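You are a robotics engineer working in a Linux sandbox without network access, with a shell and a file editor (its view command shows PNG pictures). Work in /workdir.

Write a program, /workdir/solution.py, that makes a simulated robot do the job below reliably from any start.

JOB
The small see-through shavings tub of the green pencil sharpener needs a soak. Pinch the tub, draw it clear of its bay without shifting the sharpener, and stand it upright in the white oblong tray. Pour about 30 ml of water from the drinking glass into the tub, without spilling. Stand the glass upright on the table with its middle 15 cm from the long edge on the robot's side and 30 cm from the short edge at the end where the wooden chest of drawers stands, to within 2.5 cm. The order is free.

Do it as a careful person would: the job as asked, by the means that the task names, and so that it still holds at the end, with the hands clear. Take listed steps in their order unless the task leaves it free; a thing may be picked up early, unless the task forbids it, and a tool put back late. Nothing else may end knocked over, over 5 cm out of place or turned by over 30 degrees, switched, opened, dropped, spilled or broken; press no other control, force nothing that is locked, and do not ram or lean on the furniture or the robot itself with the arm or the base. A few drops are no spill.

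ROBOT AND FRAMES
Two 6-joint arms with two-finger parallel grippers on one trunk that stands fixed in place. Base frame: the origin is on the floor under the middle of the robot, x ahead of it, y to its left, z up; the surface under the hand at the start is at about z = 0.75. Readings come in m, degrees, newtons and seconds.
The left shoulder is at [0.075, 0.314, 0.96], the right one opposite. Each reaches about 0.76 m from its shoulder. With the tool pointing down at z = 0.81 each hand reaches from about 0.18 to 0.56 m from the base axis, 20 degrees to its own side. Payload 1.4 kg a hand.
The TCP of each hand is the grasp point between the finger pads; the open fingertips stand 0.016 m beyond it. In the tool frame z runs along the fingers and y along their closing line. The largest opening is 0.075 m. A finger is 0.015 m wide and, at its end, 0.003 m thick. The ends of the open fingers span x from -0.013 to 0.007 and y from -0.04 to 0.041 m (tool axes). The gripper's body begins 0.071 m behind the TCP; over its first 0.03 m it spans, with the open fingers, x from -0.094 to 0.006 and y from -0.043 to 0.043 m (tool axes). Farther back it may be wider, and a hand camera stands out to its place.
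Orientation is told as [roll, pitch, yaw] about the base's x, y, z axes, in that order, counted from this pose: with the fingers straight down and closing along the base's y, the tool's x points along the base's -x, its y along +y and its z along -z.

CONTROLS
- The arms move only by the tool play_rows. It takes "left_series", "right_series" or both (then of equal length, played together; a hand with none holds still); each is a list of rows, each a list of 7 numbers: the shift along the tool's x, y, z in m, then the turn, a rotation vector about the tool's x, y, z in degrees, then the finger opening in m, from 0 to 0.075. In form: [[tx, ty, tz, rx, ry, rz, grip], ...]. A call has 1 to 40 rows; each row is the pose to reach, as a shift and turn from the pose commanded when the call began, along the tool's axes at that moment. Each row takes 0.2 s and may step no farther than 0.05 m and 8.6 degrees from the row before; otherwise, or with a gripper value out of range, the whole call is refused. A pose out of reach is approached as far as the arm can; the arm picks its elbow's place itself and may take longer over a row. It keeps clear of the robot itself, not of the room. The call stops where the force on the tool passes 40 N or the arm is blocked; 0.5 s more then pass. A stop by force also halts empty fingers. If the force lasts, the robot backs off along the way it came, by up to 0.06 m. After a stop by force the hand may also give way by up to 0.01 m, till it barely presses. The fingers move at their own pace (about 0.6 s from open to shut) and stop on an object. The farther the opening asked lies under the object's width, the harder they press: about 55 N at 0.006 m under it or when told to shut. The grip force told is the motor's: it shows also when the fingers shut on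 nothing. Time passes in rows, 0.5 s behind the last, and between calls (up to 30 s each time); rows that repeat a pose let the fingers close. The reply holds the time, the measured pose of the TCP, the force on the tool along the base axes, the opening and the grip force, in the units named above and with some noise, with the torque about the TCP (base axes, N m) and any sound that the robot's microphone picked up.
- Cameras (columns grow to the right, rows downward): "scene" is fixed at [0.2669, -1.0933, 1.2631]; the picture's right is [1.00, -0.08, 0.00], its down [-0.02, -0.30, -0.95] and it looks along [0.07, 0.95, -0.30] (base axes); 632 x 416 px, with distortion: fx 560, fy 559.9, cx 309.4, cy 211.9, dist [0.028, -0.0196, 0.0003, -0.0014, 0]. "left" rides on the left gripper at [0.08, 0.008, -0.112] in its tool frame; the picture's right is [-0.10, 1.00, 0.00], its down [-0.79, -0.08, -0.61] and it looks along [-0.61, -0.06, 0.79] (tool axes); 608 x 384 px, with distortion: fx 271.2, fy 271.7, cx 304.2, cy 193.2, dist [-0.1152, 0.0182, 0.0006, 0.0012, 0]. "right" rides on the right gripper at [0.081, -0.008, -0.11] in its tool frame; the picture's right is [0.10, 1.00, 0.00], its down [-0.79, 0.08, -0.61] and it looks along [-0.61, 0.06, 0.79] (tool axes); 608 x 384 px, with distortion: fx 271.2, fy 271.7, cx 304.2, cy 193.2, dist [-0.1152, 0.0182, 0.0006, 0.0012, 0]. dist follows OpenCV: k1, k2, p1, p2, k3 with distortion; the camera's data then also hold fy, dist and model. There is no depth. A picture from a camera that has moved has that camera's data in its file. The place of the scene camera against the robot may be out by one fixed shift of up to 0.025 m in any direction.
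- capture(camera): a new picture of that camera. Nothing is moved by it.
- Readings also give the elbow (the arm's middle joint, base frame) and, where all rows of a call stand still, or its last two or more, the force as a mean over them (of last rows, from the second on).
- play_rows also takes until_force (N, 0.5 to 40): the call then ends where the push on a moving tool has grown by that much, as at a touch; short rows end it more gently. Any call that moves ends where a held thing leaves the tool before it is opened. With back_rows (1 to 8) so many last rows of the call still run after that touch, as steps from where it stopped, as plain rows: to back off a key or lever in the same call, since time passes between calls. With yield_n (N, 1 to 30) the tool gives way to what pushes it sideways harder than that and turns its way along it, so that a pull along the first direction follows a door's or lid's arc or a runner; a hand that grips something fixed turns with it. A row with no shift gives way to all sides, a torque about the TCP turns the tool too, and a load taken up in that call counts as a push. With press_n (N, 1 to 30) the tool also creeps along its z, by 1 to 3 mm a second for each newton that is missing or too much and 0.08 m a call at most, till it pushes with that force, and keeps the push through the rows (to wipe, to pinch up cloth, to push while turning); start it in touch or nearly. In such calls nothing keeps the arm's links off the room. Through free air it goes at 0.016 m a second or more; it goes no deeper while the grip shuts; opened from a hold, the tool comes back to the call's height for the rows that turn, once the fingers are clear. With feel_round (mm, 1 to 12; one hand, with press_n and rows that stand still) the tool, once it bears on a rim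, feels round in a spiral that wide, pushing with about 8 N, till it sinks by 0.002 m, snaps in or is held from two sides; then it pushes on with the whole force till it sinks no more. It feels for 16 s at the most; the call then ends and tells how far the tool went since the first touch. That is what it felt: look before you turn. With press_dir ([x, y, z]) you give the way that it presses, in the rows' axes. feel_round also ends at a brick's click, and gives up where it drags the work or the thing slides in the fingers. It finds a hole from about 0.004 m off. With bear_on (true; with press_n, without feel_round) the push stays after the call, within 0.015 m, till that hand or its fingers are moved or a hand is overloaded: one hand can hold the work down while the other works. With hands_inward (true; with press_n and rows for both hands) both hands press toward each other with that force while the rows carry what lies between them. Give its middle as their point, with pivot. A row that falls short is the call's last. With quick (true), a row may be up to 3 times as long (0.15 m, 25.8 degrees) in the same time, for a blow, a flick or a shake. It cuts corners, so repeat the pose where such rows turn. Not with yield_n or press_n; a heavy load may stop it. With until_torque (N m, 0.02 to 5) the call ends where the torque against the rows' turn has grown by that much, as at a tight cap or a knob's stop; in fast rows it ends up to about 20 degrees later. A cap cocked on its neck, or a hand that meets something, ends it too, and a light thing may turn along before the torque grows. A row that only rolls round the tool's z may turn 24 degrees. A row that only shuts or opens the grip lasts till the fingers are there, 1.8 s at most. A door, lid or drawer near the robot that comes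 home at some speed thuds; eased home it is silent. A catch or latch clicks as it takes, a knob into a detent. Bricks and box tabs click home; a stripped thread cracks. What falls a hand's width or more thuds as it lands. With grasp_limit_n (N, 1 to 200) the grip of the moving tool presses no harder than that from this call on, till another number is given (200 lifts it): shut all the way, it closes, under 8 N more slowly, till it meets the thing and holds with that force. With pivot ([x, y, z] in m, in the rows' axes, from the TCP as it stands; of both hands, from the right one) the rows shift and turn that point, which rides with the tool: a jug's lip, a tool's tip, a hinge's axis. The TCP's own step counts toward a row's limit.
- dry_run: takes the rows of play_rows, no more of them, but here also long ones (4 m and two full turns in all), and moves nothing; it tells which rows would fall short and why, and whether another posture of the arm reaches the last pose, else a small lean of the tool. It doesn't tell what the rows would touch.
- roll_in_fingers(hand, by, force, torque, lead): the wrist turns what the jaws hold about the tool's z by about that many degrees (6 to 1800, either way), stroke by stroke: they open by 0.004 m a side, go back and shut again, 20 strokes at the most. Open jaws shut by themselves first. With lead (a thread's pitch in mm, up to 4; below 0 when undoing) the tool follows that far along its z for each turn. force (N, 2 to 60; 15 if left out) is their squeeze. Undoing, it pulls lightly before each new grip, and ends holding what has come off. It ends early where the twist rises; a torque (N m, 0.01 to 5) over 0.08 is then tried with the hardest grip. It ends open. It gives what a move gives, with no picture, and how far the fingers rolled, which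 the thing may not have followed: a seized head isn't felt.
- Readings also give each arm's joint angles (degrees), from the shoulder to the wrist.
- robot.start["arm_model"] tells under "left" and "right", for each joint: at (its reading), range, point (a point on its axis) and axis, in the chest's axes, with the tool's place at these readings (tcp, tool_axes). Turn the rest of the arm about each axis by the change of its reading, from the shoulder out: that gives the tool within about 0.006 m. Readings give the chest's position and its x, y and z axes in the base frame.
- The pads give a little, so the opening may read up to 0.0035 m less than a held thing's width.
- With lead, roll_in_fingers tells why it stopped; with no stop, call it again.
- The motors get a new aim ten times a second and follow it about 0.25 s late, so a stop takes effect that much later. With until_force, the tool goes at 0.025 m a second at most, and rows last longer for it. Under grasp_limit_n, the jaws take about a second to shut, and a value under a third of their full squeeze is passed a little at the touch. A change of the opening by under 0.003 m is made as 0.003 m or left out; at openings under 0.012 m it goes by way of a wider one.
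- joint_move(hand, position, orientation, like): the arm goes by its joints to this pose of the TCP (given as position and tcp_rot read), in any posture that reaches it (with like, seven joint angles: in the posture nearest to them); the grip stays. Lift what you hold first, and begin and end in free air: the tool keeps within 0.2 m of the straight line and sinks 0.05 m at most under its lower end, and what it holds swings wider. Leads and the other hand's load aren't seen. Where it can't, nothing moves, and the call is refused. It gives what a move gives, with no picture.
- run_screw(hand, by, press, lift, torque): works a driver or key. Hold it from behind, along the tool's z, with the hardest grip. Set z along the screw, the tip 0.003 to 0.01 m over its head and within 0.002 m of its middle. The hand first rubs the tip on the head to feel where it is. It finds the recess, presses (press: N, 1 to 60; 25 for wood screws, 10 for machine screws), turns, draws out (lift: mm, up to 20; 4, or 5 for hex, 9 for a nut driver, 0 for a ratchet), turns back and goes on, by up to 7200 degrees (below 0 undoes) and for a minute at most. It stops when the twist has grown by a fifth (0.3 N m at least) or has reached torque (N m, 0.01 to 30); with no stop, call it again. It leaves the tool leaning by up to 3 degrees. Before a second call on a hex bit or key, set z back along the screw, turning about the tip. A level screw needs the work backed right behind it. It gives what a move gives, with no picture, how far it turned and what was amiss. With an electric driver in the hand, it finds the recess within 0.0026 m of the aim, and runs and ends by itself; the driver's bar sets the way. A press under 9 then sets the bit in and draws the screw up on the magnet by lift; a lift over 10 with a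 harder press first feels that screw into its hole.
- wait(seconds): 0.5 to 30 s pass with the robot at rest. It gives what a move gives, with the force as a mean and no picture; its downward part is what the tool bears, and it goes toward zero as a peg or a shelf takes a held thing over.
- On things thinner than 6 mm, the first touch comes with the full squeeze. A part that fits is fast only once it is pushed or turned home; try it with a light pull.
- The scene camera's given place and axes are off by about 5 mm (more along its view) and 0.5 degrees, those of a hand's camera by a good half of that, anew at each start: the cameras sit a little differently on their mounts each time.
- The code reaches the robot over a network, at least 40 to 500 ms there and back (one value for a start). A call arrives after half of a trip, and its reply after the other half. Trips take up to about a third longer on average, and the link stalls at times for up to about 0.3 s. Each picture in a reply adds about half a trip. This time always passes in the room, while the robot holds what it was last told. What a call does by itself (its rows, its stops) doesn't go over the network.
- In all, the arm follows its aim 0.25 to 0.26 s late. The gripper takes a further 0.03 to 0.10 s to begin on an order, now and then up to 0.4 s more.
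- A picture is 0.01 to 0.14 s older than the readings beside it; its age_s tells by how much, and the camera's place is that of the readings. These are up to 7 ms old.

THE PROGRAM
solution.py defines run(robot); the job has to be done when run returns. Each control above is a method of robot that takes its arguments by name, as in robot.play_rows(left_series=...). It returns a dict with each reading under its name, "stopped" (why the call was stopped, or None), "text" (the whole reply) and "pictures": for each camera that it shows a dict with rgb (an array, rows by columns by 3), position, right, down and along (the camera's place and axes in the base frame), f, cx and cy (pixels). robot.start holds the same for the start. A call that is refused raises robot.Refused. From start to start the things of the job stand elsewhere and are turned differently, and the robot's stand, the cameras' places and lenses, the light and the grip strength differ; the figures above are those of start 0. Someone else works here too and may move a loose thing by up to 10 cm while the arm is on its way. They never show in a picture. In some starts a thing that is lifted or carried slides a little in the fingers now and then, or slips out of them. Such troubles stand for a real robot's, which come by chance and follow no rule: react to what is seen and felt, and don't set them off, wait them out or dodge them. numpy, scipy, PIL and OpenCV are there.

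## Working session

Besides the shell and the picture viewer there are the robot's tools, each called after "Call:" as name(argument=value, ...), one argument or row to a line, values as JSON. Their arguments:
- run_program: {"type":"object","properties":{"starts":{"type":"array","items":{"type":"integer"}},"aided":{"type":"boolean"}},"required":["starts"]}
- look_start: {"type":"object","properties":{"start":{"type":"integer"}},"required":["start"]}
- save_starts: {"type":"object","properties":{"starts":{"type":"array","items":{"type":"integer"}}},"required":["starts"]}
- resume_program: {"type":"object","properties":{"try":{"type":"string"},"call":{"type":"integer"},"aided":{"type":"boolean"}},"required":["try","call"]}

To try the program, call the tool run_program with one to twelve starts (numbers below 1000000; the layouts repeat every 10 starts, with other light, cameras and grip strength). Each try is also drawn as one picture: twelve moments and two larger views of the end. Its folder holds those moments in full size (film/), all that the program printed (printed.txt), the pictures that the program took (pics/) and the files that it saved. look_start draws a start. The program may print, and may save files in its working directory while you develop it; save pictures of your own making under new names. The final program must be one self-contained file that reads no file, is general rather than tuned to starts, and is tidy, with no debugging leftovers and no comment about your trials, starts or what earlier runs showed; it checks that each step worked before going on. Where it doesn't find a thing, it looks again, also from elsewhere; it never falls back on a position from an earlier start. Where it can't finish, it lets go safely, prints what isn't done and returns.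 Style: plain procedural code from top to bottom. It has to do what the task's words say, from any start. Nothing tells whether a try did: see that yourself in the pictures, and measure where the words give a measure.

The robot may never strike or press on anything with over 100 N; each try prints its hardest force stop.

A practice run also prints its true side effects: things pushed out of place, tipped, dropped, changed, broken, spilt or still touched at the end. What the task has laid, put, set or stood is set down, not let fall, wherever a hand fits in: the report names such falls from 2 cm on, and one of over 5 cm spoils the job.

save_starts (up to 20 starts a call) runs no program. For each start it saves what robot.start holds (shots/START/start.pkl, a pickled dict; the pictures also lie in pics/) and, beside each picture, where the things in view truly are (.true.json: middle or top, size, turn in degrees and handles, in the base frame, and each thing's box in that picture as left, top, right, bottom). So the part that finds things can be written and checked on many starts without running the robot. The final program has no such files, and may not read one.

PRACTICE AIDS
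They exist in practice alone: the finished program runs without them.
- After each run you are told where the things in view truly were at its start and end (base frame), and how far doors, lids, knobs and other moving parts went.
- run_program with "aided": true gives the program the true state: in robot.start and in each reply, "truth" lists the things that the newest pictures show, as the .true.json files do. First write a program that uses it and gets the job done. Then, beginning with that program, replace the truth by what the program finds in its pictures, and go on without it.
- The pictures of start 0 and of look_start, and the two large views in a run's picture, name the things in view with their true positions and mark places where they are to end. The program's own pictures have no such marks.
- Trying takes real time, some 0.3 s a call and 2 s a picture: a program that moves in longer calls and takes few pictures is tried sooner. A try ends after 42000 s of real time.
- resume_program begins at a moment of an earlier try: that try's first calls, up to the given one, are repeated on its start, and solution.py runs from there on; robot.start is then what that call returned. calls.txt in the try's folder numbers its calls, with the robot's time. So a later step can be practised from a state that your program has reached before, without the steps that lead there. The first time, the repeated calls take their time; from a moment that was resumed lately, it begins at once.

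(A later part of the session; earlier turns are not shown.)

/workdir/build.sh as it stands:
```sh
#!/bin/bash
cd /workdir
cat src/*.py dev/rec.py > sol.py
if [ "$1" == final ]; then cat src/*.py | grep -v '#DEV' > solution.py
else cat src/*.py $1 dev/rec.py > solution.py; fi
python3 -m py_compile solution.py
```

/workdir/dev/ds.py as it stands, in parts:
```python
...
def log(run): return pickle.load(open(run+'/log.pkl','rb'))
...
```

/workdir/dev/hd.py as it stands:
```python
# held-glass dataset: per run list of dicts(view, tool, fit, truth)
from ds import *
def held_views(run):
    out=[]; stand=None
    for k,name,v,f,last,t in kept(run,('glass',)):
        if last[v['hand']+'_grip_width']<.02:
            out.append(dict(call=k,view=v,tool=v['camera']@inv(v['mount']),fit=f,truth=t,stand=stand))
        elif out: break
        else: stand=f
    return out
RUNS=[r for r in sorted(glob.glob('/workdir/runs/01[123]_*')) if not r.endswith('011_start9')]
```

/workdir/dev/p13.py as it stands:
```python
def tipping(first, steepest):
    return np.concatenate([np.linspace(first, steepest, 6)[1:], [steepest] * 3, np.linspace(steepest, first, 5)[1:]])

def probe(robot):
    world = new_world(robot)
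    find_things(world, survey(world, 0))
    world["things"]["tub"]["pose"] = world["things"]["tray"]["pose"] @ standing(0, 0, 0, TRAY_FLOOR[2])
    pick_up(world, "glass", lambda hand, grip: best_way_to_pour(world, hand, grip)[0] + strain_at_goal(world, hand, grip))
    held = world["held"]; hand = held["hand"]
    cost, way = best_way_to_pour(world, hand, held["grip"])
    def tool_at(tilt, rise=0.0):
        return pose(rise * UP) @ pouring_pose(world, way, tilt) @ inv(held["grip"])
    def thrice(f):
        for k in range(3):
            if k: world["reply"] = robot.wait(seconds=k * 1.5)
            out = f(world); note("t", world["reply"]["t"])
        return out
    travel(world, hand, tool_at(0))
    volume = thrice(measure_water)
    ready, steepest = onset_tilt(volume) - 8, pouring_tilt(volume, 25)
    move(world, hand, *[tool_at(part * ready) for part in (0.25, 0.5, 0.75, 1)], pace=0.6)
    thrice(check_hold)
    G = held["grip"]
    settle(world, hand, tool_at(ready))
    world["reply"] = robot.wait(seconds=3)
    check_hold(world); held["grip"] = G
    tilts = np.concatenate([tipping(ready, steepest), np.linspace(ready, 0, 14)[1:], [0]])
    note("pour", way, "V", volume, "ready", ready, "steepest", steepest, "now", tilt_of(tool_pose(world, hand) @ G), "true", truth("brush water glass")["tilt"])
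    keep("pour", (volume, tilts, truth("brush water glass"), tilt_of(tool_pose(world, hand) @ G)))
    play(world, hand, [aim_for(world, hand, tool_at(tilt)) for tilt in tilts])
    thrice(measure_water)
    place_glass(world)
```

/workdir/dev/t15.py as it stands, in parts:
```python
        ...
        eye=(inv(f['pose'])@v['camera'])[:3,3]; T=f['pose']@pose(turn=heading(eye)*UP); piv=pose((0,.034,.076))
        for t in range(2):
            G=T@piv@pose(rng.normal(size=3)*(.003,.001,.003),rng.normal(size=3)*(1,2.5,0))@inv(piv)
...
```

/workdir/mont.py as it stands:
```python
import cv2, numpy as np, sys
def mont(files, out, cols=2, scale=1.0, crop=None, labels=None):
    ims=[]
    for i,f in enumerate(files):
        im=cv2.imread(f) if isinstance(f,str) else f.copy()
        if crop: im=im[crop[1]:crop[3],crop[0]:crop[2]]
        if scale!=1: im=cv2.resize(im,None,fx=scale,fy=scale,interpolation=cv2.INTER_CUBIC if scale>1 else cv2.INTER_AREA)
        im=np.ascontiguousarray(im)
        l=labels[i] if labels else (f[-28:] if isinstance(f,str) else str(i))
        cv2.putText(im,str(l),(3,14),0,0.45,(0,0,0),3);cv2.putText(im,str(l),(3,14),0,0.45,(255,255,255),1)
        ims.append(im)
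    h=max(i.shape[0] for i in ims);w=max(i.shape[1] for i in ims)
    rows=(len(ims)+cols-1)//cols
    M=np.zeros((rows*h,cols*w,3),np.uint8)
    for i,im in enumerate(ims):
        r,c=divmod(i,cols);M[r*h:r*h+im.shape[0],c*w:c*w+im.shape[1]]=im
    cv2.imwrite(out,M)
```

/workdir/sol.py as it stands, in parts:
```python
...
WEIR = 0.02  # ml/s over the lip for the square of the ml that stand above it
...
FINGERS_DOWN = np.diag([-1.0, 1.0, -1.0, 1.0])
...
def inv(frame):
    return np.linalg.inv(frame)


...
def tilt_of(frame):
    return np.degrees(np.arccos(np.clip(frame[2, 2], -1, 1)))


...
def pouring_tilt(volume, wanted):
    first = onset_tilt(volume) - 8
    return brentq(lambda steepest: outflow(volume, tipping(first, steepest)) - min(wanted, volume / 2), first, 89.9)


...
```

Call:
run_program(
  starts=[10,11,14,16,18,17],
  aided=true,
)

```text
start 10: the program ran to its end; ended at 159 s after 66 calls; force stops 0; side effects: none; picture: runs/014_start10/film.png
truly, at the start (base frame, m): shavings tub middle [0.46, 0.256, 0.77], turned -5.0 degrees; palette top [0.366, 0.006, 0.754], turned 1.0 degrees; brush water glass middle [0.456, -0.266, 0.793], turned -18.0 degrees; front table edge top [0.4, -0.3, 0.75], turned -90.0 degrees; palette tray middle [0.366, 0.006, 0.758], turned 1.0 degrees; electric pencil sharpener middle [0.62, 0.25, 0.816], turned -90.0 degrees; electric pencil sharpener cord middle [0.701, 0.305, 0.791]
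truly, at the end (base frame, m): shavings tub middle [0.46, 0.256, 0.77], turned -5.0 degrees; palette top [0.366, 0.006, 0.754], turned 1.0 degrees; brush water glass middle [0.424, 0.158, 0.793], turned 89.0 degrees; front table edge top [0.4, -0.3, 0.75], turned -90.0 degrees; electric pencil sharpener middle [0.62, 0.25, 0.816], turned -90.0 degrees; palette tray middle [0.366, 0.006, 0.758], turned 1.0 degrees
truly, parts that move: wire clip turns from 0 (shut) to 48 (open) degrees: 0.3 at the start, 0.3 to 0.3 on the way, 0.3 at the end

start 11: the program ran to its end; ended at 161 s after 70 calls; force stops 0; side effects: none; picture: runs/014_start11/film.png
truly, at the start (base frame, m): shavings tub middle [0.512, 0.259, 0.77], turned 44.0 degrees; palette top [0.452, -0.111, 0.754], turned -34.0 degrees; brush water glass middle [0.491, -0.364, 0.793], turned -54.0 degrees; front table edge top [0.45, -0.35, 0.75], turned -90.0 degrees; palette tray middle [0.452, -0.111, 0.758], turned -34.0 degrees
truly, at the end (base frame, m): shavings tub middle [0.512, 0.259, 0.77], turned 44.0 degrees; palette top [0.452, -0.111, 0.754], turned -34.0 degrees; brush water glass middle [0.477, 0.108, 0.793], turned -56.0 degrees; front table edge top [0.45, -0.35, 0.75], turned -90.0 degrees; palette tray middle [0.452, -0.111, 0.758], turned -34.0 degrees
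truly, parts that move: wire clip turns from 0 (shut) to 48 (open) degrees: 0.3 at the start, 0.3 to 0.3 on the way, 0.3 at the end

start 14: the program ran to its end; ended at 158 s after 65 calls; force stops 0; side effects: none; picture: runs/014_start14/film.png
truly, at the start (base frame, m): shavings tub middle [0.524, 0.264, 0.77], turned 170.0 degrees; palette top [0.416, -0.072, 0.754], turned 57.0 degrees; brush water glass middle [0.471, -0.346, 0.793], turned -85.0 degrees; front table edge top [0.45, -0.35, 0.75], turned -90.0 degrees; palette tray middle [0.416, -0.072, 0.758], turned 57.0 degrees
truly, at the end (base frame, m): shavings tub middle [0.524, 0.264, 0.77], turned 170.0 degrees; palette top [0.416, -0.072, 0.754], turned 57.0 degrees; brush water glass middle [0.474, 0.111, 0.793], turned -105.0 degrees; front table edge top [0.45, -0.35, 0.75], turned -90.0 degrees; palette tray middle [0.416, -0.072, 0.758], turned 57.0 degrees
truly, parts that move: wire clip turns from 0 (shut) to 48 (open) degrees: 0.3 at the start, 0.3 to 0.3 on the way, 0.3 at the end

start 16: the program ran to its end; ended at 164 s after 68 calls; force stops 0; side effects: none; picture: runs/014_start16/film.png
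truly, at the start (base frame, m): shavings tub middle [0.477, 0.238, 0.77], turned -129.0 degrees; palette top [0.406, -0.127, 0.754], turned -79.0 degrees; brush water glass middle [0.43, -0.313, 0.793], turned 32.0 degrees; front table edge top [0.4, -0.4, 0.75], turned -90.0 degrees; palette tray middle [0.406, -0.127, 0.758], turned -79.0 degrees
truly, at the end (base frame, m): shavings tub middle [0.477, 0.238, 0.77], turned -129.0 degrees; palette top [0.406, -0.127, 0.754], turned -79.0 degrees; brush water glass middle [0.423, 0.059, 0.793], turned 23.0 degrees; front table edge top [0.4, -0.4, 0.75], turned -90.0 degrees; palette tray middle [0.406, -0.127, 0.758], turned -79.0 degrees
truly, parts that move: wire clip turns from 0 (shut) to 48 (open) degrees: 0.3 at the start, 0.3 to 0.3 on the way, 0.3 at the end

start 18: the program ran to its end; ended at 163 s after 63 calls; force stops 0; side effects: none; picture: runs/014_start18/film.png
truly, at the start (base frame, m): shavings tub middle [0.445, 0.233, 0.77], turned -56.0 degrees; palette top [0.428, -0.1, 0.754], turned -8.0 degrees; brush water glass middle [0.443, -0.315, 0.793], turned -119.0 degrees; front table edge top [0.45, -0.35, 0.75], turned -90.0 degrees; palette tray middle [0.428, -0.1, 0.758], turned -8.0 degrees
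truly, at the end (base frame, m): shavings tub middle [0.445, 0.233, 0.77], turned -56.0 degrees; palette top [0.428, -0.1, 0.754], turned -8.0 degrees; brush water glass middle [0.473, 0.109, 0.793], turned -116.0 degrees; front table edge top [0.45, -0.35, 0.75], turned -90.0 degrees; palette tray middle [0.428, -0.1, 0.758], turned -8.0 degrees
truly, parts that move: wire clip turns from 0 (shut) to 48 (open) degrees: 0.3 at the start, 0.3 to 0.3 on the way, 0.3 at the end

start 17: the program ran to its end; ended at 157 s after 66 calls; force stops 0; side effects: none; picture: runs/014_start17/film.png
truly, at the start (base frame, m): shavings tub middle [0.515, 0.395, 0.77], turned -108.0 degrees; palette top [0.33, -0.026, 0.754], turned -54.0 degrees; brush water glass middle [0.276, -0.24, 0.793], turned -68.0 degrees; front table edge top [0.35, -0.3, 0.75], turned -90.0 degrees; palette tray middle [0.33, -0.026, 0.758], turned -54.0 degrees; electric pencil sharpener middle [0.57, 0.25, 0.816], turned -90.0 degrees; electric pencil sharpener cord middle [0.651, 0.305, 0.791]; HB drawing pencil middle [0.614, -0.011, 0.754], turned -103.0 degrees; 2B drawing pencil middle [0.616, 0.015, 0.754], turned -105.0 degrees; electric pencil sharpener plug middle [0.699, 0.33, 0.771], turned -90.0 degrees
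truly, at the end (base frame, m): shavings tub middle [0.515, 0.395, 0.77], turned -108.0 degrees; palette top [0.33, -0.026, 0.754], turned -54.0 degrees; brush water glass middle [0.379, 0.158, 0.793], turned -83.0 degrees; front table edge top [0.35, -0.3, 0.75], turned -90.0 degrees; electric pencil sharpener middle [0.57, 0.25, 0.816], turned -90.0 degrees; palette tray middle [0.33, -0.026, 0.758], turned -54.0 degrees; electric pencil sharpener cord middle [0.651, 0.305, 0.791]; marker middle [0.623, -0.271, 0.759], turned -82.0 degrees; drawing middle [0.65, -0.3, 0.754], its own corners [[0.545, -0.152, 0.754], [0.545, -0.449, 0.754], [0.755, -0.449, 0.754], [0.755, -0.152, 0.754]], 100% lying open; clipboard middle [0.653, -0.3, 0.756], turned -90.0 degrees
truly, parts that move: wire clip turns from 0 (shut) to 48 (open) degrees: 0.3 at the start, 0.3 to 0.3 on the way, 0.3 at the end
```

```bash
cd /workdir; for s in 10 11 14 16 17 18; do echo == $s; grep -E '\] (pour |hold)' runs/014_start$s/say.txt | sed 's/hold glass//' | cut -c1-110; done; sed -i 's/world\["things"\]\["tub"\]\["pose"\] = .*/world["things"]["tub"]["pose"] = world["things"]["glass"]["pose"] @ pose((0, 0, 0.004))/' dev/p13.py && ./build.sh dev/p13.py
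```

```text
== 10
[33]  [0.5, 0.5] [-2.9  0.7  1.8  0.3  1.1 -1. ] tilt 1.9 ml 124.2
[35]  [0.46, 0.47] [ 0.3  0.1 -0.4  0.7  0.3 -0.4] tilt 1.0 ml 121.8
[37]  [0.47, 0.47] [ 0.1  0.2 -0.3  0.  -0.2  0.1] tilt 1.0 ml 121.8
[39]  [0.47, 0.48] [-0.1 -0.2 -0.1 -0.  -0.1  0. ] tilt 1.0 ml 122.0
[41]  [0.42, 0.42] [-0.7 -0.8 -0.5 -0.5  0.   0.3] tilt 42.2 ml 125.4
[43]  [0.4, 0.4] [-0.   0.1 -0.2 -0.  -0.   0. ] tilt 42.2 ml 125.2
[45]  [0.4, 0.4] [ 0.   0.  -0.2 -0.  -0.   0.1] tilt 42.2 ml 124.6
[49]  [0.39, 0.39] [-0.  -0.2  0.3 -0.5 -0.4  0.4] tilt 42.7 ml 123.7
[49] pour (290, 0) V 122.0007 ready 42.5711 steepest 61.9053 now 42.4436 true 41
[51]  [0.45, 0.45] [ 0.3  0.5  1.7  0.3  0.3 -0.4] tilt 0.2 ml 95.7
[53]  [0.46, 0.46] [-0.   0.1  0.3  0.   0.2 -0.1] tilt 0.2 ml 95.9
[55]  [0.45, 0.45] [ 0.  -0.1  0.1 -0.1  0.   0.1] tilt 0.1 ml 96.4
[57]  [0.57, 0.57] [ 0.5  0.3 -0.9  0.4 -0.4 -0.1] tilt 0.7 ml 95.5
== 11
[36]  [0.5, 0.5] [-2.7 -1.3 -0.1 -0.   0.7  0.4] tilt 1.0 ml 123.6
[38]  [0.4, 0.43] [ 2.  -0.9  0.3 -1.4 -2.8  0.7] tilt 3.4 ml 123.1
[40]  [0.44, 0.44] [-0.3 -0.2 -0.3  0.1  0.2 -0. ] tilt 3.2 ml 123.6
[42]  [0.44, 0.44] [-0.1  0.1 -0.3 -0.  -0.2 -0. ] tilt 3.3 ml 123.1
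[44]  [0.4, 0.4] [ 0.1  0.9  0.8 -0.1 -0.2  0.2] tilt 41.3 ml 125.1
[46]  [0.38, 0.38] [-0.1  0.1  0.1  0.1  0.  -0.1] tilt 41.3 ml 125.8
[48]  [0.37, 0.37] [-0.1  0.1  0.2 -0.   0.1  0.1] tilt 41.3 ml 126.5
[52]  [0.37, 0.38] [ 1.1 -0.4 -0.1 -0.5 -1.1  0.1] tilt 41.5 ml 127.3
[52] pour (130, 0) V 123.0783 ready 42.3305 steepest 61.653 now 42.1311 true 43
[54]  [0.43, 0.43] [-0.2 -0.5 -0.9  0.5  0.9 -0.4] tilt 0.9 ml 86.2
[56]  [0.44, 0.44] [-0.  -0.  -0.1  0.   0.2 -0.1] tilt 1.0 ml 86.2
[58]  [0.44, 0.44] [-0.  -0.1  0.1 -0.1  0.   0.1] tilt 0.9 ml 85.9
[60]  [0.56, 0.56] [-1.5  0.6  0.5  0.4 -1.  -0.1] tilt 1.0 ml 86.8
== 14
[34]  [0.55, 0.56] [ 0.5  0.  -1.  -0.5 -0.3  0.1] tilt 1.2 ml 103.0
[36]  [0.52, 0.52] [ 0.3  0.4 -0.2  0.   0.1 -0.1] tilt 0.7 ml 102.3
[38]  [0.52, 0.52] [-0.  -0.   0.  -0.  -0.1  0. ] tilt 0.7 ml 102.3
[40]  [0.51, 0.51] [-0.3 -0.2 -0.   0.1  0.   0. ] tilt 0.7 ml 102.1
[42]  [0.38, 0.39] [ 0.   0.8  1.5  0.1 -1.3  0. ] tilt 46.9 ml 107.5
[44]  [0.37, 0.37] [-0.2  0.1 -0.   0.1 -0.  -0.1] tilt 47.0 ml 109.3
[46]  [0.35, 0.35] [-0.   0.2  0.1  0.1 -0.   0. ] tilt 47.0 ml 108.9
[50]  [0.37, 0.37] [ 0.9 -0.8 -0.3 -0.6 -1.2  0.1] tilt 46.2 ml 107.1
[50] pour (140, 0) V 102.0557 ready 46.8345 steepest 66.8674 now 46.772 true 46
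[52]  [0.5, 0.51] [ 0.1 -0.8 -1.9 -0.3  1.2  0.1] tilt 1.1 ml 71.1
[54]  [0.5, 0.51] [ 0.2 -0.1  0.  -0.1 -0.   0.1] tilt 1.1 ml 71.3
[56]  [0.5, 0.5] [-0.  -0.1 -0.1  0.   0.   0. ] tilt 1.0 ml 71.4
[58]  [0.58, 0.58] [-0.4  0.1  1.1  0.2  0.1  0. ] tilt 0.2 ml 72.0
== 16
[36]  [0.49, 0.49] [-4.  -0.3 -0.5 -1.6  0.7  1.4] tilt 2.3 ml 120.9
[38]  [0.5, 0.5] [ 2.   0.6  2.4 -1.1  0.9  0.3] tilt 1.2 ml 120.0
[40]  [0.51, 0.5] [-0.1  0.3  0.5  0.   0.1  0.1] tilt 1.3 ml 120.7
[42]  [0.5, 0.5] [-0.1 -0.1  0.1 -0.1  0.1  0. ] tilt 1.5 ml 120.3
[44]  [0.39, 0.41] [-0.1  0.7  1.   0.1 -0.3 -0. ] tilt 42.5 ml 126.5
[46]  [0.36, 0.36] [-0.2  0.3  0.2  0.2  0.  -0.1] tilt 42.7 ml 132.1
[48]  [0.39, 0.39] [-0.3  0.2 -0.1  0.1  0.1  0. ] tilt 42.8 ml 131.2
[53]  [0.35, 0.36] [ 1.1 -0.9  0.4 -1.  -1.   0.5] tilt 41.7 ml 127.4
[53] pour (140, 0) V 120.2635 ready 42.9545 steepest 62.3152 now 42.9226 true 42
[55]  [0.45, 0.45] [ 0.4 -1.5 -0.6 -0.6  0.1  0.3] tilt 0.4 ml 92.4
[57]  [0.45, 0.46] [ 0.  -0.2 -0.3  0.   0.  -0. ] tilt 0.4 ml 91.9
[59]  [0.45, 0.46] [ 0.2 -0.2 -0.  -0.1  0.   0. ] tilt 0.5 ml 92.3
[61]  [0.55, 0.56] [ 0.1  0.5  0.1  0.1 -0.2 -0.1] tilt 0.2 ml 93.8
== 17
[33]  [0.57, 0.57] [-3.  -0.  -1.   1.6  0.1 -1.5] tilt 1.7 ml 129.2
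[35]  [0.55, 0.55] [ 0.3  0.6  0.4  0.3  0.2 -0.2] tilt 0.1 ml 127.5
[37]  [0.55, 0.55] [ 0.1 -0.2 -0.   0.  -0.  -0. ] tilt 0.2 ml 127.8
[39]  [0.55, 0.55] [-0.1 -0.   0.1 -0.  -0.   0. ] tilt 0.1 ml 127.6
[41]  [0.38, 0.4] [ 1.1 -0.3  1.8  0.4 -0.5 -0.3] tilt 40.3 ml 123.3
[43]  [0.42, 0.42] [ 0.5  0.4 -0.   0.3 -0.5 -0.2] tilt 39.8 ml 131.7
[45]  [0.42, 0.43] [ 0.1 -0.1 -0.  -0.1 -0.   0.1] tilt 39.9 ml 134.2
[49]  [0.41, 0.41] [ 0.4 -0.1  0.3  0.3 -1.5 -0.2] tilt 40.8 ml 132.0
[49] pour (210, 0) V 127.6162 ready 41.2936 steepest 60.6055 now 41.1306 true 42
[51]  [0.51, 0.51] [-1.9  0.1 -1.8 -0.3  0.8  0.1] tilt 0.7 ml 92.0
[53]  [0.52, 0.52] [ 0.  -0.1  0.1 -0.1  0.   0.1] tilt 0.8 ml 92.2
[55]  [0.52, 0.52] [-0.1 -0.1  0.  -0.1  0.   0.1] tilt 1.0 ml 92.3
[57]  [0.5, 0.5] [ 0.2 -0.2  0.6 -0.3  0.2  0.2] tilt 1.0 ml 96.1
== 18
[33]  [0.52, 0.52] [-1.1  2.  -0.8  0.2  1.2 -0.2] tilt 1.3 ml 97.5
[35]  [0.48, 0.48] [-0.4 -0.4  1.6 -0.4 -0.1  0.1] tilt 0.6 ml 98.2
[37]  [0.49, 0.49] [-0.1  0.   0.1 -0.1  0.1 -0. ] tilt 0.8 ml 98.1
[39]  [0.48, 0.48] [ 0.  -0.1 -0.1  0.  -0.   0.1] tilt 0.8 ml 97.6
[41]  [0.38, 0.39] [ 0.4 -0.  -0.5  0.3 -1.6  0. ] tilt 46.8 ml 102.7
[43]  [0.37, 0.38] [ 0.2  0.3 -0.1  0.2 -0.3 -0.1] tilt 46.5 ml 106.2
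[45]  [0.39, 0.39] [ 0.1  0.1 -0.2  0.1 -0.1 -0. ] tilt 46.5 ml 106.5
[48]  [0.38, 0.38] [-0.6 -0.2  0.4 -0.3  0.8  0.1] tilt 47.6 ml 103.3
[48] pour (280, 0) V 97.6285 ready 47.7814 steepest 68.0572 now 47.5271 true 47
[50]  [0.46, 0.48] [-1.5 -0.3  0.6 -0.6  2.9  0.5] tilt 2.9 ml 68.7
[52]  [0.48, 0.48] [ 0.  -0.1 -0.2 -0.  -0.1  0. ] tilt 2.9 ml 68.5
[54]  [0.49, 0.49] [-0.   0.   0.1 -0.  -0.  -0. ] tilt 2.9 ml 68.7
[56]  [0.56, 0.56] [ 1.1 -0.1 -0.4  0.4 -0.8  0. ] tilt 0.9 ml 70.5
```

```bash
cd /workdir
cd dev; python3 - <<'E'
from hd import *
ims=[];lab=[]
for s in (4,8,11):
    run=f'../runs/013_start{s}'; L=log(run)
    for h in held_views(run)[4:11:2]:
        ims.append(L[h['call']][2]['pictures']['right']['rgb'][:260,300:,::-1].copy()); lab.append(f'{s} {h["call"]}')
mont(ims,'/workdir/v/a.png',4,labels=lab)
E
```

```text
(no output)
```

View /workdir/v/a.png

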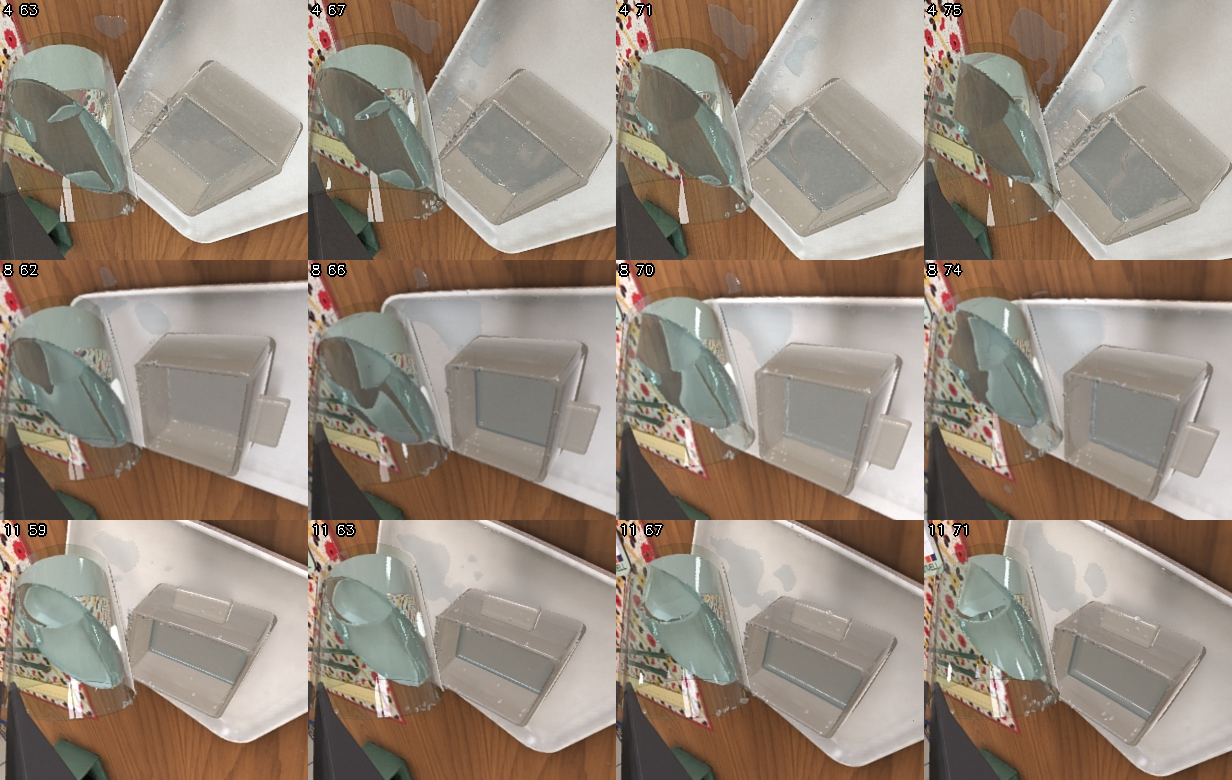

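```bash
cd /workdir && python3 - <<'E'
s=open('dev/p13.py').read()
s=s.replace("np.concatenate([np.linspace(first, steepest, 6)[1:], [steepest] * 3, np.linspace(steepest, first, 5)[1:]])","np.concatenate([np.linspace(first, steepest, 6)[1:], np.linspace(steepest, first - 4, 5)[1:]])")
s=s.replace("np.linspace(ready, 0, 14)","np.linspace(ready - 4, 0, 12)").replace("range(3)","range(2)").replace("pouring_tilt(volume, 25)","pouring_tilt(volume, 22)")
open('dev/p13.py','w').write(s)
E
grep -n '"tub"' dev/p13.py; ./build.sh dev/p13.py
```

```text
8:    world["things"]["tub"]["pose"] = world["things"]["glass"]["pose"] @ pose((0, 0, 0.004))
```

Call:
run_program(
  starts=[11,14,16,18,4],
  aided=true,
)

```text
start 11: the program ran to its end; ended at 124 s after 50 calls; force stops 0; side effects: spilled 21 ml or g; something was spilt; picture: runs/015_start11/film.png
truly, at the start (base frame, m): shavings tub middle [0.512, 0.259, 0.77], turned 44.0 degrees; palette top [0.452, -0.111, 0.754], turned -34.0 degrees; brush water glass middle [0.491, -0.364, 0.793], turned -54.0 degrees; front table edge top [0.45, -0.35, 0.75], turned -90.0 degrees; palette tray middle [0.452, -0.111, 0.758], turned -34.0 degrees
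truly, at the end (base frame, m): shavings tub middle [0.512, 0.259, 0.77], turned 44.0 degrees; palette top [0.452, -0.111, 0.754], turned -34.0 degrees; brush water glass middle [0.57, -0.319, 0.793], turned -58.0 degrees; front table edge top [0.45, -0.35, 0.75], turned -90.0 degrees; marker middle [0.723, -0.321, 0.759], turned -82.0 degrees; drawing middle [0.75, -0.35, 0.754], its own corners [[0.645, -0.202, 0.754], [0.645, -0.499, 0.754], [0.855, -0.499, 0.754], [0.855, -0.202, 0.754]], 100% lying open; clipboard middle [0.753, -0.35, 0.756], turned -90.0 degrees; palette tray middle [0.452, -0.111, 0.758], turned -34.0 degrees; flowered tablecloth middle [0.791, -0.345, 0.75], its own corners [[0.588, 0.057, 0.751], [0.588, -0.742, 0.751], [0.998, -0.745, 0.751], [0.998, 0.055, 0.751]], 100% lying open; HB drawing pencil middle [0.714, -0.061, 0.754], turned -103.0 degrees; 2B drawing pencil middle [0.716, -0.035, 0.754], turned -105.0 degrees; wire clip middle [0.754, -0.498, 0.757], turned to 0.3 degrees (shut 0.0, open 48.0); ruler middle [0.77, 0.018, 0.753], turned 1.0 degrees; eraser middle [0.875, -0.05, 0.756], turned -18.0 degrees; marker cap middle [0.692, -0.632, 0.757], turned -141.0 degrees
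truly, parts that move: wire clip turns from 0 (shut) to 48 (open) degrees: 0.3 at the start, 0.3 to 0.3 on the way, 0.3 at the end
CRASH Trouble('the right arm was stopped (stopped in row 14 (right hand): the held thing left the tool; th

start 14: the program ran to its end; ended at 149 s after 60 calls; force stops 0; side effects: spilled 28 ml or g; something was spilt; picture: runs/015_start14/film.png
truly, at the start (base frame, m): shavings tub middle [0.524, 0.264, 0.77], turned 170.0 degrees; palette top [0.416, -0.072, 0.754], turned 57.0 degrees; brush water glass middle [0.471, -0.346, 0.793], turned -85.0 degrees; front table edge top [0.45, -0.35, 0.75], turned -90.0 degrees; palette tray middle [0.416, -0.072, 0.758], turned 57.0 degrees
truly, at the end (base frame, m): shavings tub middle [0.524, 0.264, 0.77], turned 170.0 degrees; palette top [0.416, -0.072, 0.754], turned 57.0 degrees; brush water glass middle [0.476, 0.112, 0.793], turned -97.0 degrees; front table edge top [0.45, -0.35, 0.75], turned -90.0 degrees; palette tray middle [0.416, -0.072, 0.758], turned 57.0 degrees
truly, parts that move: wire clip turns from 0 (shut) to 48 (open) degrees: 0.3 at the start, 0.3 to 0.3 on the way, 0.3 at the end

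start 16: the program ran to its end; ended at 147 s after 58 calls; force stops 0; side effects: spilled 22 ml or g; something was spilt; picture: runs/015_start16/film.png
truly, at the start (base frame, m): shavings tub middle [0.477, 0.238, 0.77], turned -129.0 degrees; palette top [0.406, -0.127, 0.754], turned -79.0 degrees; brush water glass middle [0.43, -0.313, 0.793], turned 32.0 degrees; front table edge top [0.4, -0.4, 0.75], turned -90.0 degrees; palette tray middle [0.406, -0.127, 0.758], turned -79.0 degrees
truly, at the end (base frame, m): shavings tub middle [0.477, 0.238, 0.77], turned -129.0 degrees; palette top [0.406, -0.127, 0.754], turned -79.0 degrees; brush water glass middle [0.425, 0.058, 0.793], turned 23.0 degrees; front table edge top [0.4, -0.4, 0.75], turned -90.0 degrees; palette tray middle [0.406, -0.127, 0.758], turned -79.0 degrees
truly, parts that move: wire clip turns from 0 (shut) to 48 (open) degrees: 0.3 at the start, 0.3 to 0.3 on the way, 0.3 at the end

start 18: the program ran to its end; ended at 153 s after 61 calls; force stops 0; side effects: spilled 27 ml or g; something was spilt; picture: runs/015_start18/film.png
truly, at the start (base frame, m): shavings tub middle [0.445, 0.233, 0.77], turned -56.0 degrees; palette top [0.428, -0.1, 0.754], turned -8.0 degrees; brush water glass middle [0.443, -0.315, 0.793], turned -119.0 degrees; front table edge top [0.45, -0.35, 0.75], turned -90.0 degrees; palette tray middle [0.428, -0.1, 0.758], turned -8.0 degrees
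truly, at the end (base frame, m): shavings tub middle [0.445, 0.233, 0.77], turned -56.0 degrees; palette top [0.428, -0.1, 0.754], turned -8.0 degrees; brush water glass middle [0.476, 0.107, 0.793], turned -132.0 degrees; front table edge top [0.45, -0.35, 0.75], turned -90.0 degrees; palette tray middle [0.428, -0.1, 0.758], turned -8.0 degrees
truly, parts that move: wire clip turns from 0 (shut) to 48 (open) degrees: 0.3 at the start, 0.3 to 0.3 on the way, 0.3 at the end

start 4: the program ran to its end; ended at 140 s after 59 calls; force stops 0; side effects: spilled 23 ml or g; spilled 5 ml, which were soaked up; something was spilt; picture: runs/015_start4/film.png
truly, at the start (base frame, m): shavings tub middle [0.524, 0.264, 0.77], turned 170.0 degrees; palette top [0.416, -0.072, 0.754], turned 57.0 degrees; brush water glass middle [0.471, -0.346, 0.793], turned -86.0 degrees; front table edge top [0.45, -0.35, 0.75], turned -90.0 degrees; palette tray middle [0.416, -0.072, 0.758], turned 57.0 degrees
truly, at the end (base frame, m): shavings tub middle [0.524, 0.264, 0.77], turned 170.0 degrees; palette top [0.416, -0.072, 0.754], turned 57.0 degrees; brush water glass middle [0.475, 0.109, 0.793], turned -99.0 degrees; front table edge top [0.45, -0.35, 0.75], turned -90.0 degrees; palette tray middle [0.416, -0.072, 0.758], turned 57.0 degrees
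truly, parts that move: wire clip turns from 0 (shut) to 48 (open) degrees: 0.3 at the start, 0.3 to 0.3 on the way, 0.3 at the end
```

```bash
cd /workdir; for s in 11 14 16 18 4; do echo == $s; grep -E '\] (pour |hold|again)' runs/015_start$s/say.txt | sed 's/hold glass//' | cut -c1-110; done; grep -A1 '!!' runs/015_start11/say.txt | cut -c1-600; tail -4 runs/015_start11/calls.txt | cut -c1-200; cd dev; python3 - <<'E'
from ds import *
L=log('../runs/015_start11')
for k in range(30,len(L)):
    t=[t for t in L[k][2].get('truth') or [] if 'glass' in t['name']]
    if L[k][0]!='capture': print(k,L[k][0],L[k][2].get('t'),L[k][2]['right_grip_width'],L[k][2]['right_finger_force'],L[k][2]['right_position'],t and (t[0]['centre'],t[0]['tilt']))
E
```

```text
== 11
[26] again glass 0.4971 [ 0.5  0.6  0.  -0.   0.  -0. ] 0.0461
[29] again glass 0.5114 [ 0.   0.  -0.   0.  -0.   0.1] 0.0461
[33]  [0.52, 0.52] [-3.3  0.1 -0.2 -0.3  0.7  0.7] tilt 1.4 ml 123.4
[35]  [0.55, 0.55] [ 0.6  0.1  0.2 -0.1 -0.9  0. ] tilt 1.1 ml 124.5
[37]  [0.55, 0.55] [ 0.2 -0.   0.1 -0.2 -0.2  0.1] tilt 1.4 ml 124.8
[39]  [0.39, 0.39] [-1.   1.   0.8 -0.1 -0.7  0.2] tilt 40.9 ml 127.2
[41]  [0.4, 0.4] [-0.3  0.1  0.   0.1  0.  -0. ] tilt 41.0 ml 129.4
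[45]  [0.39, 0.39] [ 0.3 -0.4 -0.1 -0.1 -0.1  0.1] tilt 41.7 ml 126.0
[45] pour (100, 0) V 124.7597 ready 41.9508 steepest 65.4028 now 42.0613 true 42
[47]  [0.52, 0.54] [-1.9  0.8  1.5  0.3 -1.6  0.3] tilt 1.7 ml 96.9
[49]  [0.54, 0.54] [ 1.  -0.4  0.6 -0.5 -1.2  0.2] tilt 2.9 ml 98.3
== 14
[26] again glass 0.5108 [ 0.5  0.8 -0.  -0.  -0.  -0. ] 0.0388
[29] again glass 0.5324 [-0.2  0.   0.   0.   0.   0. ] 0.0392
[33]  [0.55, 0.55] [-1.5 -1.   0.8 -0.7  0.2  0.9] tilt 1.6 ml 102.3
[35]  [0.53, 0.54] [-0.7 -0.  -0.6  0.1  0.5 -0. ] tilt 0.9 ml 100.7
[37]  [0.54, 0.54] [ 0.1 -0.1  0.1 -0.  -0.  -0. ] tilt 0.9 ml 100.6
[39]  [0.42, 0.42] [-0.5  0.5  0.6  0.4  0.3 -0.2] tilt 47.3 ml 105.7
[41]  [0.41, 0.41] [-0.1  0.2 -0.   0.1  0.  -0.1] tilt 47.5 ml 108.0
[45]  [0.41, 0.41] [-0.  -0.7  0.  -0.2 -0.1  0.2] tilt 46.9 ml 101.6
[45] pour (100, 0) V 100.5994 ready 47.1451 steepest 71.7025 now 47.3309 true 47
[47]  [0.53, 0.54] [ 0.2  0.  -0.1  0.1 -0.4 -0.1] tilt 1.0 ml 71.9
[49]  [0.54, 0.55] [ 0.9 -0.7  0.5 -0.8 -0.4  0.4] tilt 1.4 ml 73.0
[51]  [0.58, 0.58] [-0.3  0.1 -0.4  0.4  0.3 -0.3] tilt 0.8 ml 72.7
[59] again glass 0.5348 [ 2.6  2.1  0.   0.  -0.  -0. ] 0.0298
== 16
[26] again glass 0.5077 [ 0.2  0.5 -0.   0.  -0.  -0.1] 0.0454
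[30] again glass 0.4643 [ 0.   0.1 -0.  -0.  -0.   0. ] 0.0454
[34]  [0.49, 0.49] [-5.4 -1.3  1.2 -1.6 -0.   1.8] tilt 2.8 ml 121.0
[36]  [0.51, 0.51] [-0.2  0.   1.1 -0.1  0.6  0.2] tilt 1.1 ml 120.7
[38]  [0.51, 0.51] [-0.  -0.1  0.1 -0.   0.   0. ] tilt 1.2 ml 120.8
[40]  [0.44, 0.44] [ 0.6  0.2 -0.3 -0.1 -1.5 -0.1] tilt 42.3 ml 127.2
[42]  [0.43, 0.43] [ 0.4 -0.2 -0.5 -0.4 -0.4  0. ] tilt 41.9 ml 127.6
[45]  [0.42, 0.42] [ 0.3 -0.4  0.1 -0.2  0.   0.1] tilt 42.3 ml 127.6
[45] pour (110, 0) V 120.8315 ready 42.8298 steepest 66.3531 now 42.6959 true 42
[47]  [0.52, 0.53] [ 0.5 -0.8  1.5 -0.9  0.5  0.4] tilt 1.2 ml 96.0
[49]  [0.53, 0.53] [ 0.4 -0.1  0.2 -0.3 -0.2  0.1] tilt 1.4 ml 96.5
[51]  [0.55, 0.55] [-0.5  0.5 -0.1  0.3  0.4 -0.1] tilt 0.4 ml 97.3
[57] again glass 0.5254 [ 0.1 -0.4 -0.   0.  -0.  -0.1] 0.0374
== 18
[26] again glass 0.5135 [ 0.5  1.   0.   0.  -0.   0.1] 0.0377
[29] again glass 0.5296 [-0.2 -0.3  0.   0.  -0.  -0.2] 0.0382
[36]  [0.52, 0.52] [-1.5 -0.4  1.5 -0.4  0.   0.7] tilt 0.9 ml 99.4
[38]  [0.52, 0.52] [-0.5 -0.9 -1.  -0.1  0.4  0. ] tilt 0.9 ml 97.9
[40]  [0.52, 0.52] [ 0.1  0.2  0.2 -0.1  0.1  0.1] tilt 1.1 ml 98.2
[42]  [0.43, 0.43] [ 1.   0.2  1.2 -0.8 -0.7  0.5] tilt 46.6 ml 106.6
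[44]  [0.42, 0.42] [ 0.2 -0.2  0.1 -0.1 -0.4  0.1] tilt 46.4 ml 106.8
[48]  [0.4, 0.39] [ 0.1  1.1 -1.3  0.4 -0.5 -0.5] tilt 48.4 ml 106.2
[48] pour (100, 0) V 98.2175 ready 47.6549 steepest 72.3882 now 47.7879 true 48
[50]  [0.55, 0.55] [-1.1 -0.1 -1.2  0.5  0.9 -0.3] tilt 1.0 ml 66.1
[52]  [0.55, 0.55] [-0.2  0.2 -0.2  0.  -0.  -0.1] tilt 1.1 ml 66.0
[54]  [0.56, 0.57] [-0.2  0.2 -0.1  0.4  0.4 -0.3] tilt 1.1 ml 66.1
[60] again glass 0.5392 [1.6 0.2 0.  0.  0.  0.1] 0.028
== 4
[26] again glass 0.5126 [ 0.3  0.8 -0.  -0.  -0.   0.1] 0.0493
[30] again glass 0.5276 [ 0.3 -0.   0.  -0.   0.   0. ] 0.0494
[34]  [0.55, 0.55] [-2.6 -0.4  1.6 -0.9  0.2  1.3] tilt 2.2 ml 135.5
[36]  [0.52, 0.52] [-0.3  0.2 -0.6 -0.   0.5 -0. ] tilt 1.1 ml 134.0
[38]  [0.52, 0.52] [-0.1 -0.   0.2  0.   0.1 -0. ] tilt 1.2 ml 134.2
[40]  [0.42, 0.43] [-0.   0.2 -0.6  0.  -0.4 -0.1] tilt 39.6 ml 138.6
[42]  [0.42, 0.42] [ 0.  -0.1  0.  -0.1 -0.1  0.1] tilt 39.5 ml 139.7
[46]  [0.4, 0.43] [ 3.7 -1.3  1.4 -1.8 -4.5  1.1] tilt 37.7 ml 140.0
[46] pour (100, 0) V 134.1922 ready 39.7205 steepest 63.2224 now 39.756 true 40
[48]  [0.54, 0.54] [ 0.6 -0.3  1.2 -0.1 -0.2  0.1] tilt 0.7 ml 107.2
[50]  [0.53, 0.53] [ 0.1 -0.1 -0.1 -0.1 -0.1  0. ] tilt 0.8 ml 107.0
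[52]  [0.57, 0.57] [-0.4  0.2 -0.6  0.6  0.1 -0.4] tilt 0.9 ml 107.4
[58] again glass 0.5062 [ 1.1  1.6  0.   0.  -0.   0.2] 0.0409
[50] !! stopped in row 14 (right hand): the held thing left the tool; the commanded pose is now the measured one ['stopped in row 14 (right hand): the held thing left the tool; the commanded pose is now the measured one']
[50] Traceback (most recent call last):
47 116.5 s capture
48 119.1 s wait
49 119.3 s capture
50 123.7 s play_rows
30 play_rows 88.7 0.036 0.1 [0.5047, -0.4002, 0.8322] ([0.491, -0.364, 0.793], 0)
31 play_rows 90.3 0.0056 58.6 [0.5048, -0.3997, 0.8321] ([0.493, -0.363, 0.793], 1)
32 play_rows 92.4 0.0056 59.2 [0.5044, -0.399, 0.8601] ([0.493, -0.363, 0.82], 1)
34 play_rows 95.1 0.0056 58.8 [0.5056, -0.4469, 0.8882] ([0.501, -0.407, 0.848], 1)
36 wait 97.8 0.0056 59.2 [0.5057, -0.447, 0.8882] ([0.501, -0.407, 0.848], 1)
38 play_rows 101.9 0.0056 58.9 [0.5048, -0.4338, 0.8949] ([0.505, -0.425, 0.842], 41)
40 wait 104.7 0.0053 58.9 [0.5046, -0.4338, 0.8946] ([0.505, -0.425, 0.841], 41)
42 play_rows 106.3 0.0053 58.8 [0.5028, -0.4347, 0.8932] ([0.502, -0.425, 0.84], 41)
43 play_rows 107.3 0.0053 59.4 [0.5037, -0.4361, 0.8965] ([0.503, -0.428, 0.843], 42)
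44 wait 111.0 0.0053 58.8 [0.5038, -0.4361, 0.8967] ([0.503, -0.428, 0.843], 42)
46 play_rows 116.4 0.005 58.9 [0.5033, -0.4483, 0.8919] ([0.503, -0.406, 0.851], 5)
48 wait 119.1 0.005 59.2 [0.5034, -0.4484, 0.892] ([0.503, -0.407, 0.851], 5)
50 play_rows 123.7 0.0 45.4 [0.5752, -0.2769, 0.9014] ([0.57, -0.319, 0.793], 1)
```

View /workdir/runs/015_start11/film.png

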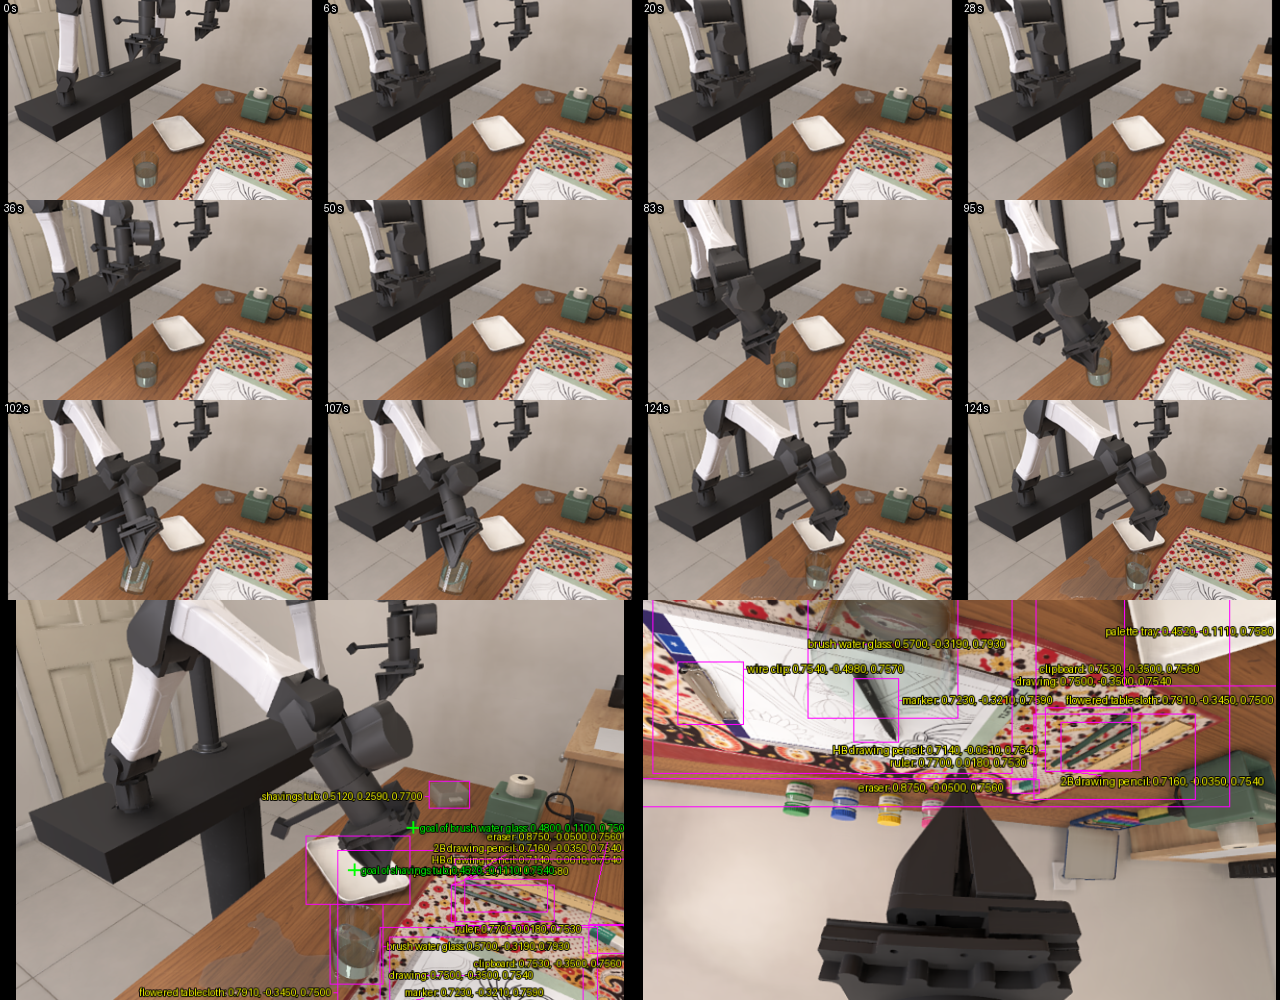

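```bash
cd /workdir
cd dev; cat > t14.py <<'E'
from hd import *
for run in sorted(glob.glob('/workdir/runs/01[1-5]_*')):
    if run.endswith('011_start9'): continue
    H=held_views(run); out=[];up=[];fl=[]
    for h in H:
        g=inv(h['tool'])@h['fit']['pose']; s=np.sign(g[1,3]); lean=np.degrees(np.arcsin(s*g[1,2]))
        if h['truth']['tilt']>30:
            n=s*h['tool'][:3,1]; out.append(h['truth']['tilt']-np.degrees(np.arcsin(-n[2]))); fl.append(lean)
        else: up.append(lean)
    print(run[-11:],H[0]['view']['hand'][0],int(s),'pitch %2d'%tilt_of(g@FINGERS_DOWN),'true lean',np.round(out,1),'fit tilted',np.round(fl,1),'upright',np.round(up[:3],1))
E
python3 t14.py
```

```text
/011_start0 r -1 pitch 37 true lean [0.3] fit tilted [1.7] upright [1.2 1.4 1.1]
/011_start1 r 1 pitch 34 true lean [2.7] fit tilted [1.6] upright [2.5 2.5 2.6]
/011_start2 l -1 pitch 24 true lean [-1.4] fit tilted [-1.9] upright [-1.6 -0.5 -1.1]
/011_start3 l -1 pitch 21 true lean [6.3] fit tilted [-2.8] upright [ 0.2 -0.6 -2.5]
/012_start4 r 1 pitch 23 true lean [0.8] fit tilted [0.8] upright [1.8 1.2 1.4]
/012_start5 r 1 pitch 36 true lean [0.3] fit tilted [0.6] upright [1.3 0.8 0.8]
/012_start6 r 1 pitch 24 true lean [-1.2] fit tilted [-1.] upright [ 0.7 -0.5 -1.1]
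/012_start7 l -1 pitch 35 true lean [-0.3] fit tilted [0.7] upright [0.4 0.3 0. ]
/012_start8 r 1 pitch 34 true lean [2.1] fit tilted [1.2] upright [2.  2.4 1.6]
013_start11 r 1 pitch 33 true lean [2.2 1.8 2.4 3.  2.5] fit tilted [1.  1.  2.3 0.2 1.6] upright [2.6 2.  2.6]
/013_start4 r 1 pitch 28 true lean [ 0.9  1.1  1.2  0.4 -0.3] fit tilted [ 0.8 -0.6  0.7  0.2 -1.8] upright [0.8 1.3 1.2]
/013_start6 r -1 pitch 22 true lean [-2.4 -1.7 -0.2  0.8] fit tilted [-1.6 -2.3 -1.5  0.2] upright [-0.1 -0.9 -2.1]
/013_start8 r 1 pitch 31 true lean [2.5 1.9 1.8 1.9 2.4] fit tilted [1.8 0.8 2.5 2.4 2.3] upright [2.7 2.5 2.9]
014_start10 r -1 pitch 36 true lean [0.4 0.4 0.5 0.6] fit tilted [1.5 1.6 1.6 2.3] upright [1.6 0.9 0.9]
014_start11 r 1 pitch 33 true lean [2.4 2.5 2.5 1.7] fit tilted [0.7 0.8 0.7 0.2] upright [2.3 0.8 0.9]
014_start14 r 1 pitch 34 true lean [2.6 2.6 2.7 2. ] fit tilted [2.4 2.6 2.7 2.2] upright [2.3 2.4 2.3]
014_start16 r 1 pitch 26 true lean [-1.2 -1.2 -1.1 -1.2] fit tilted [-0.6 -0.4 -0.3 -1.5] upright [ 0.4 -0.7 -0.7]
014_start17 l -1 pitch 35 true lean [-0.3 -0.3 -0.2  0.6] fit tilted [-0.  -0.4 -0.3 -0.6] upright [0.9 0.5 0.5]
014_start18 r -1 pitch 35 true lean [1.4 1.4 1.4 1.5] fit tilted [2.2 2.  1.9 2.1] upright [1.9 2.3 2.4]
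015_start11 r 1 pitch 31 true lean [1.7 1.7 1.8] fit tilted [1.6 1.7 1.5] upright [2.2 2.  1.8]
015_start14 r 1 pitch 35 true lean [1.5 1.5 1.7] fit tilted [1.8 1.9 1.6] upright [1.2 1.4 1.4]
015_start16 r 1 pitch 24 true lean [-0.8 -0.8 -1.4] fit tilted [-0.5 -0.9 -1. ] upright [-0.2 -0.4 -0.4]
015_start18 r 1 pitch 35 true lean [1.4 1.4 1.1] fit tilted [1.  0.8 1.4] upright [2.2 2.1 2. ]
/015_start4 r 1 pitch 34 true lean [0.5 0.5 1.3] fit tilted [ 1.1  0.9 -1.2] upright [0.9 0.9 1. ]
```

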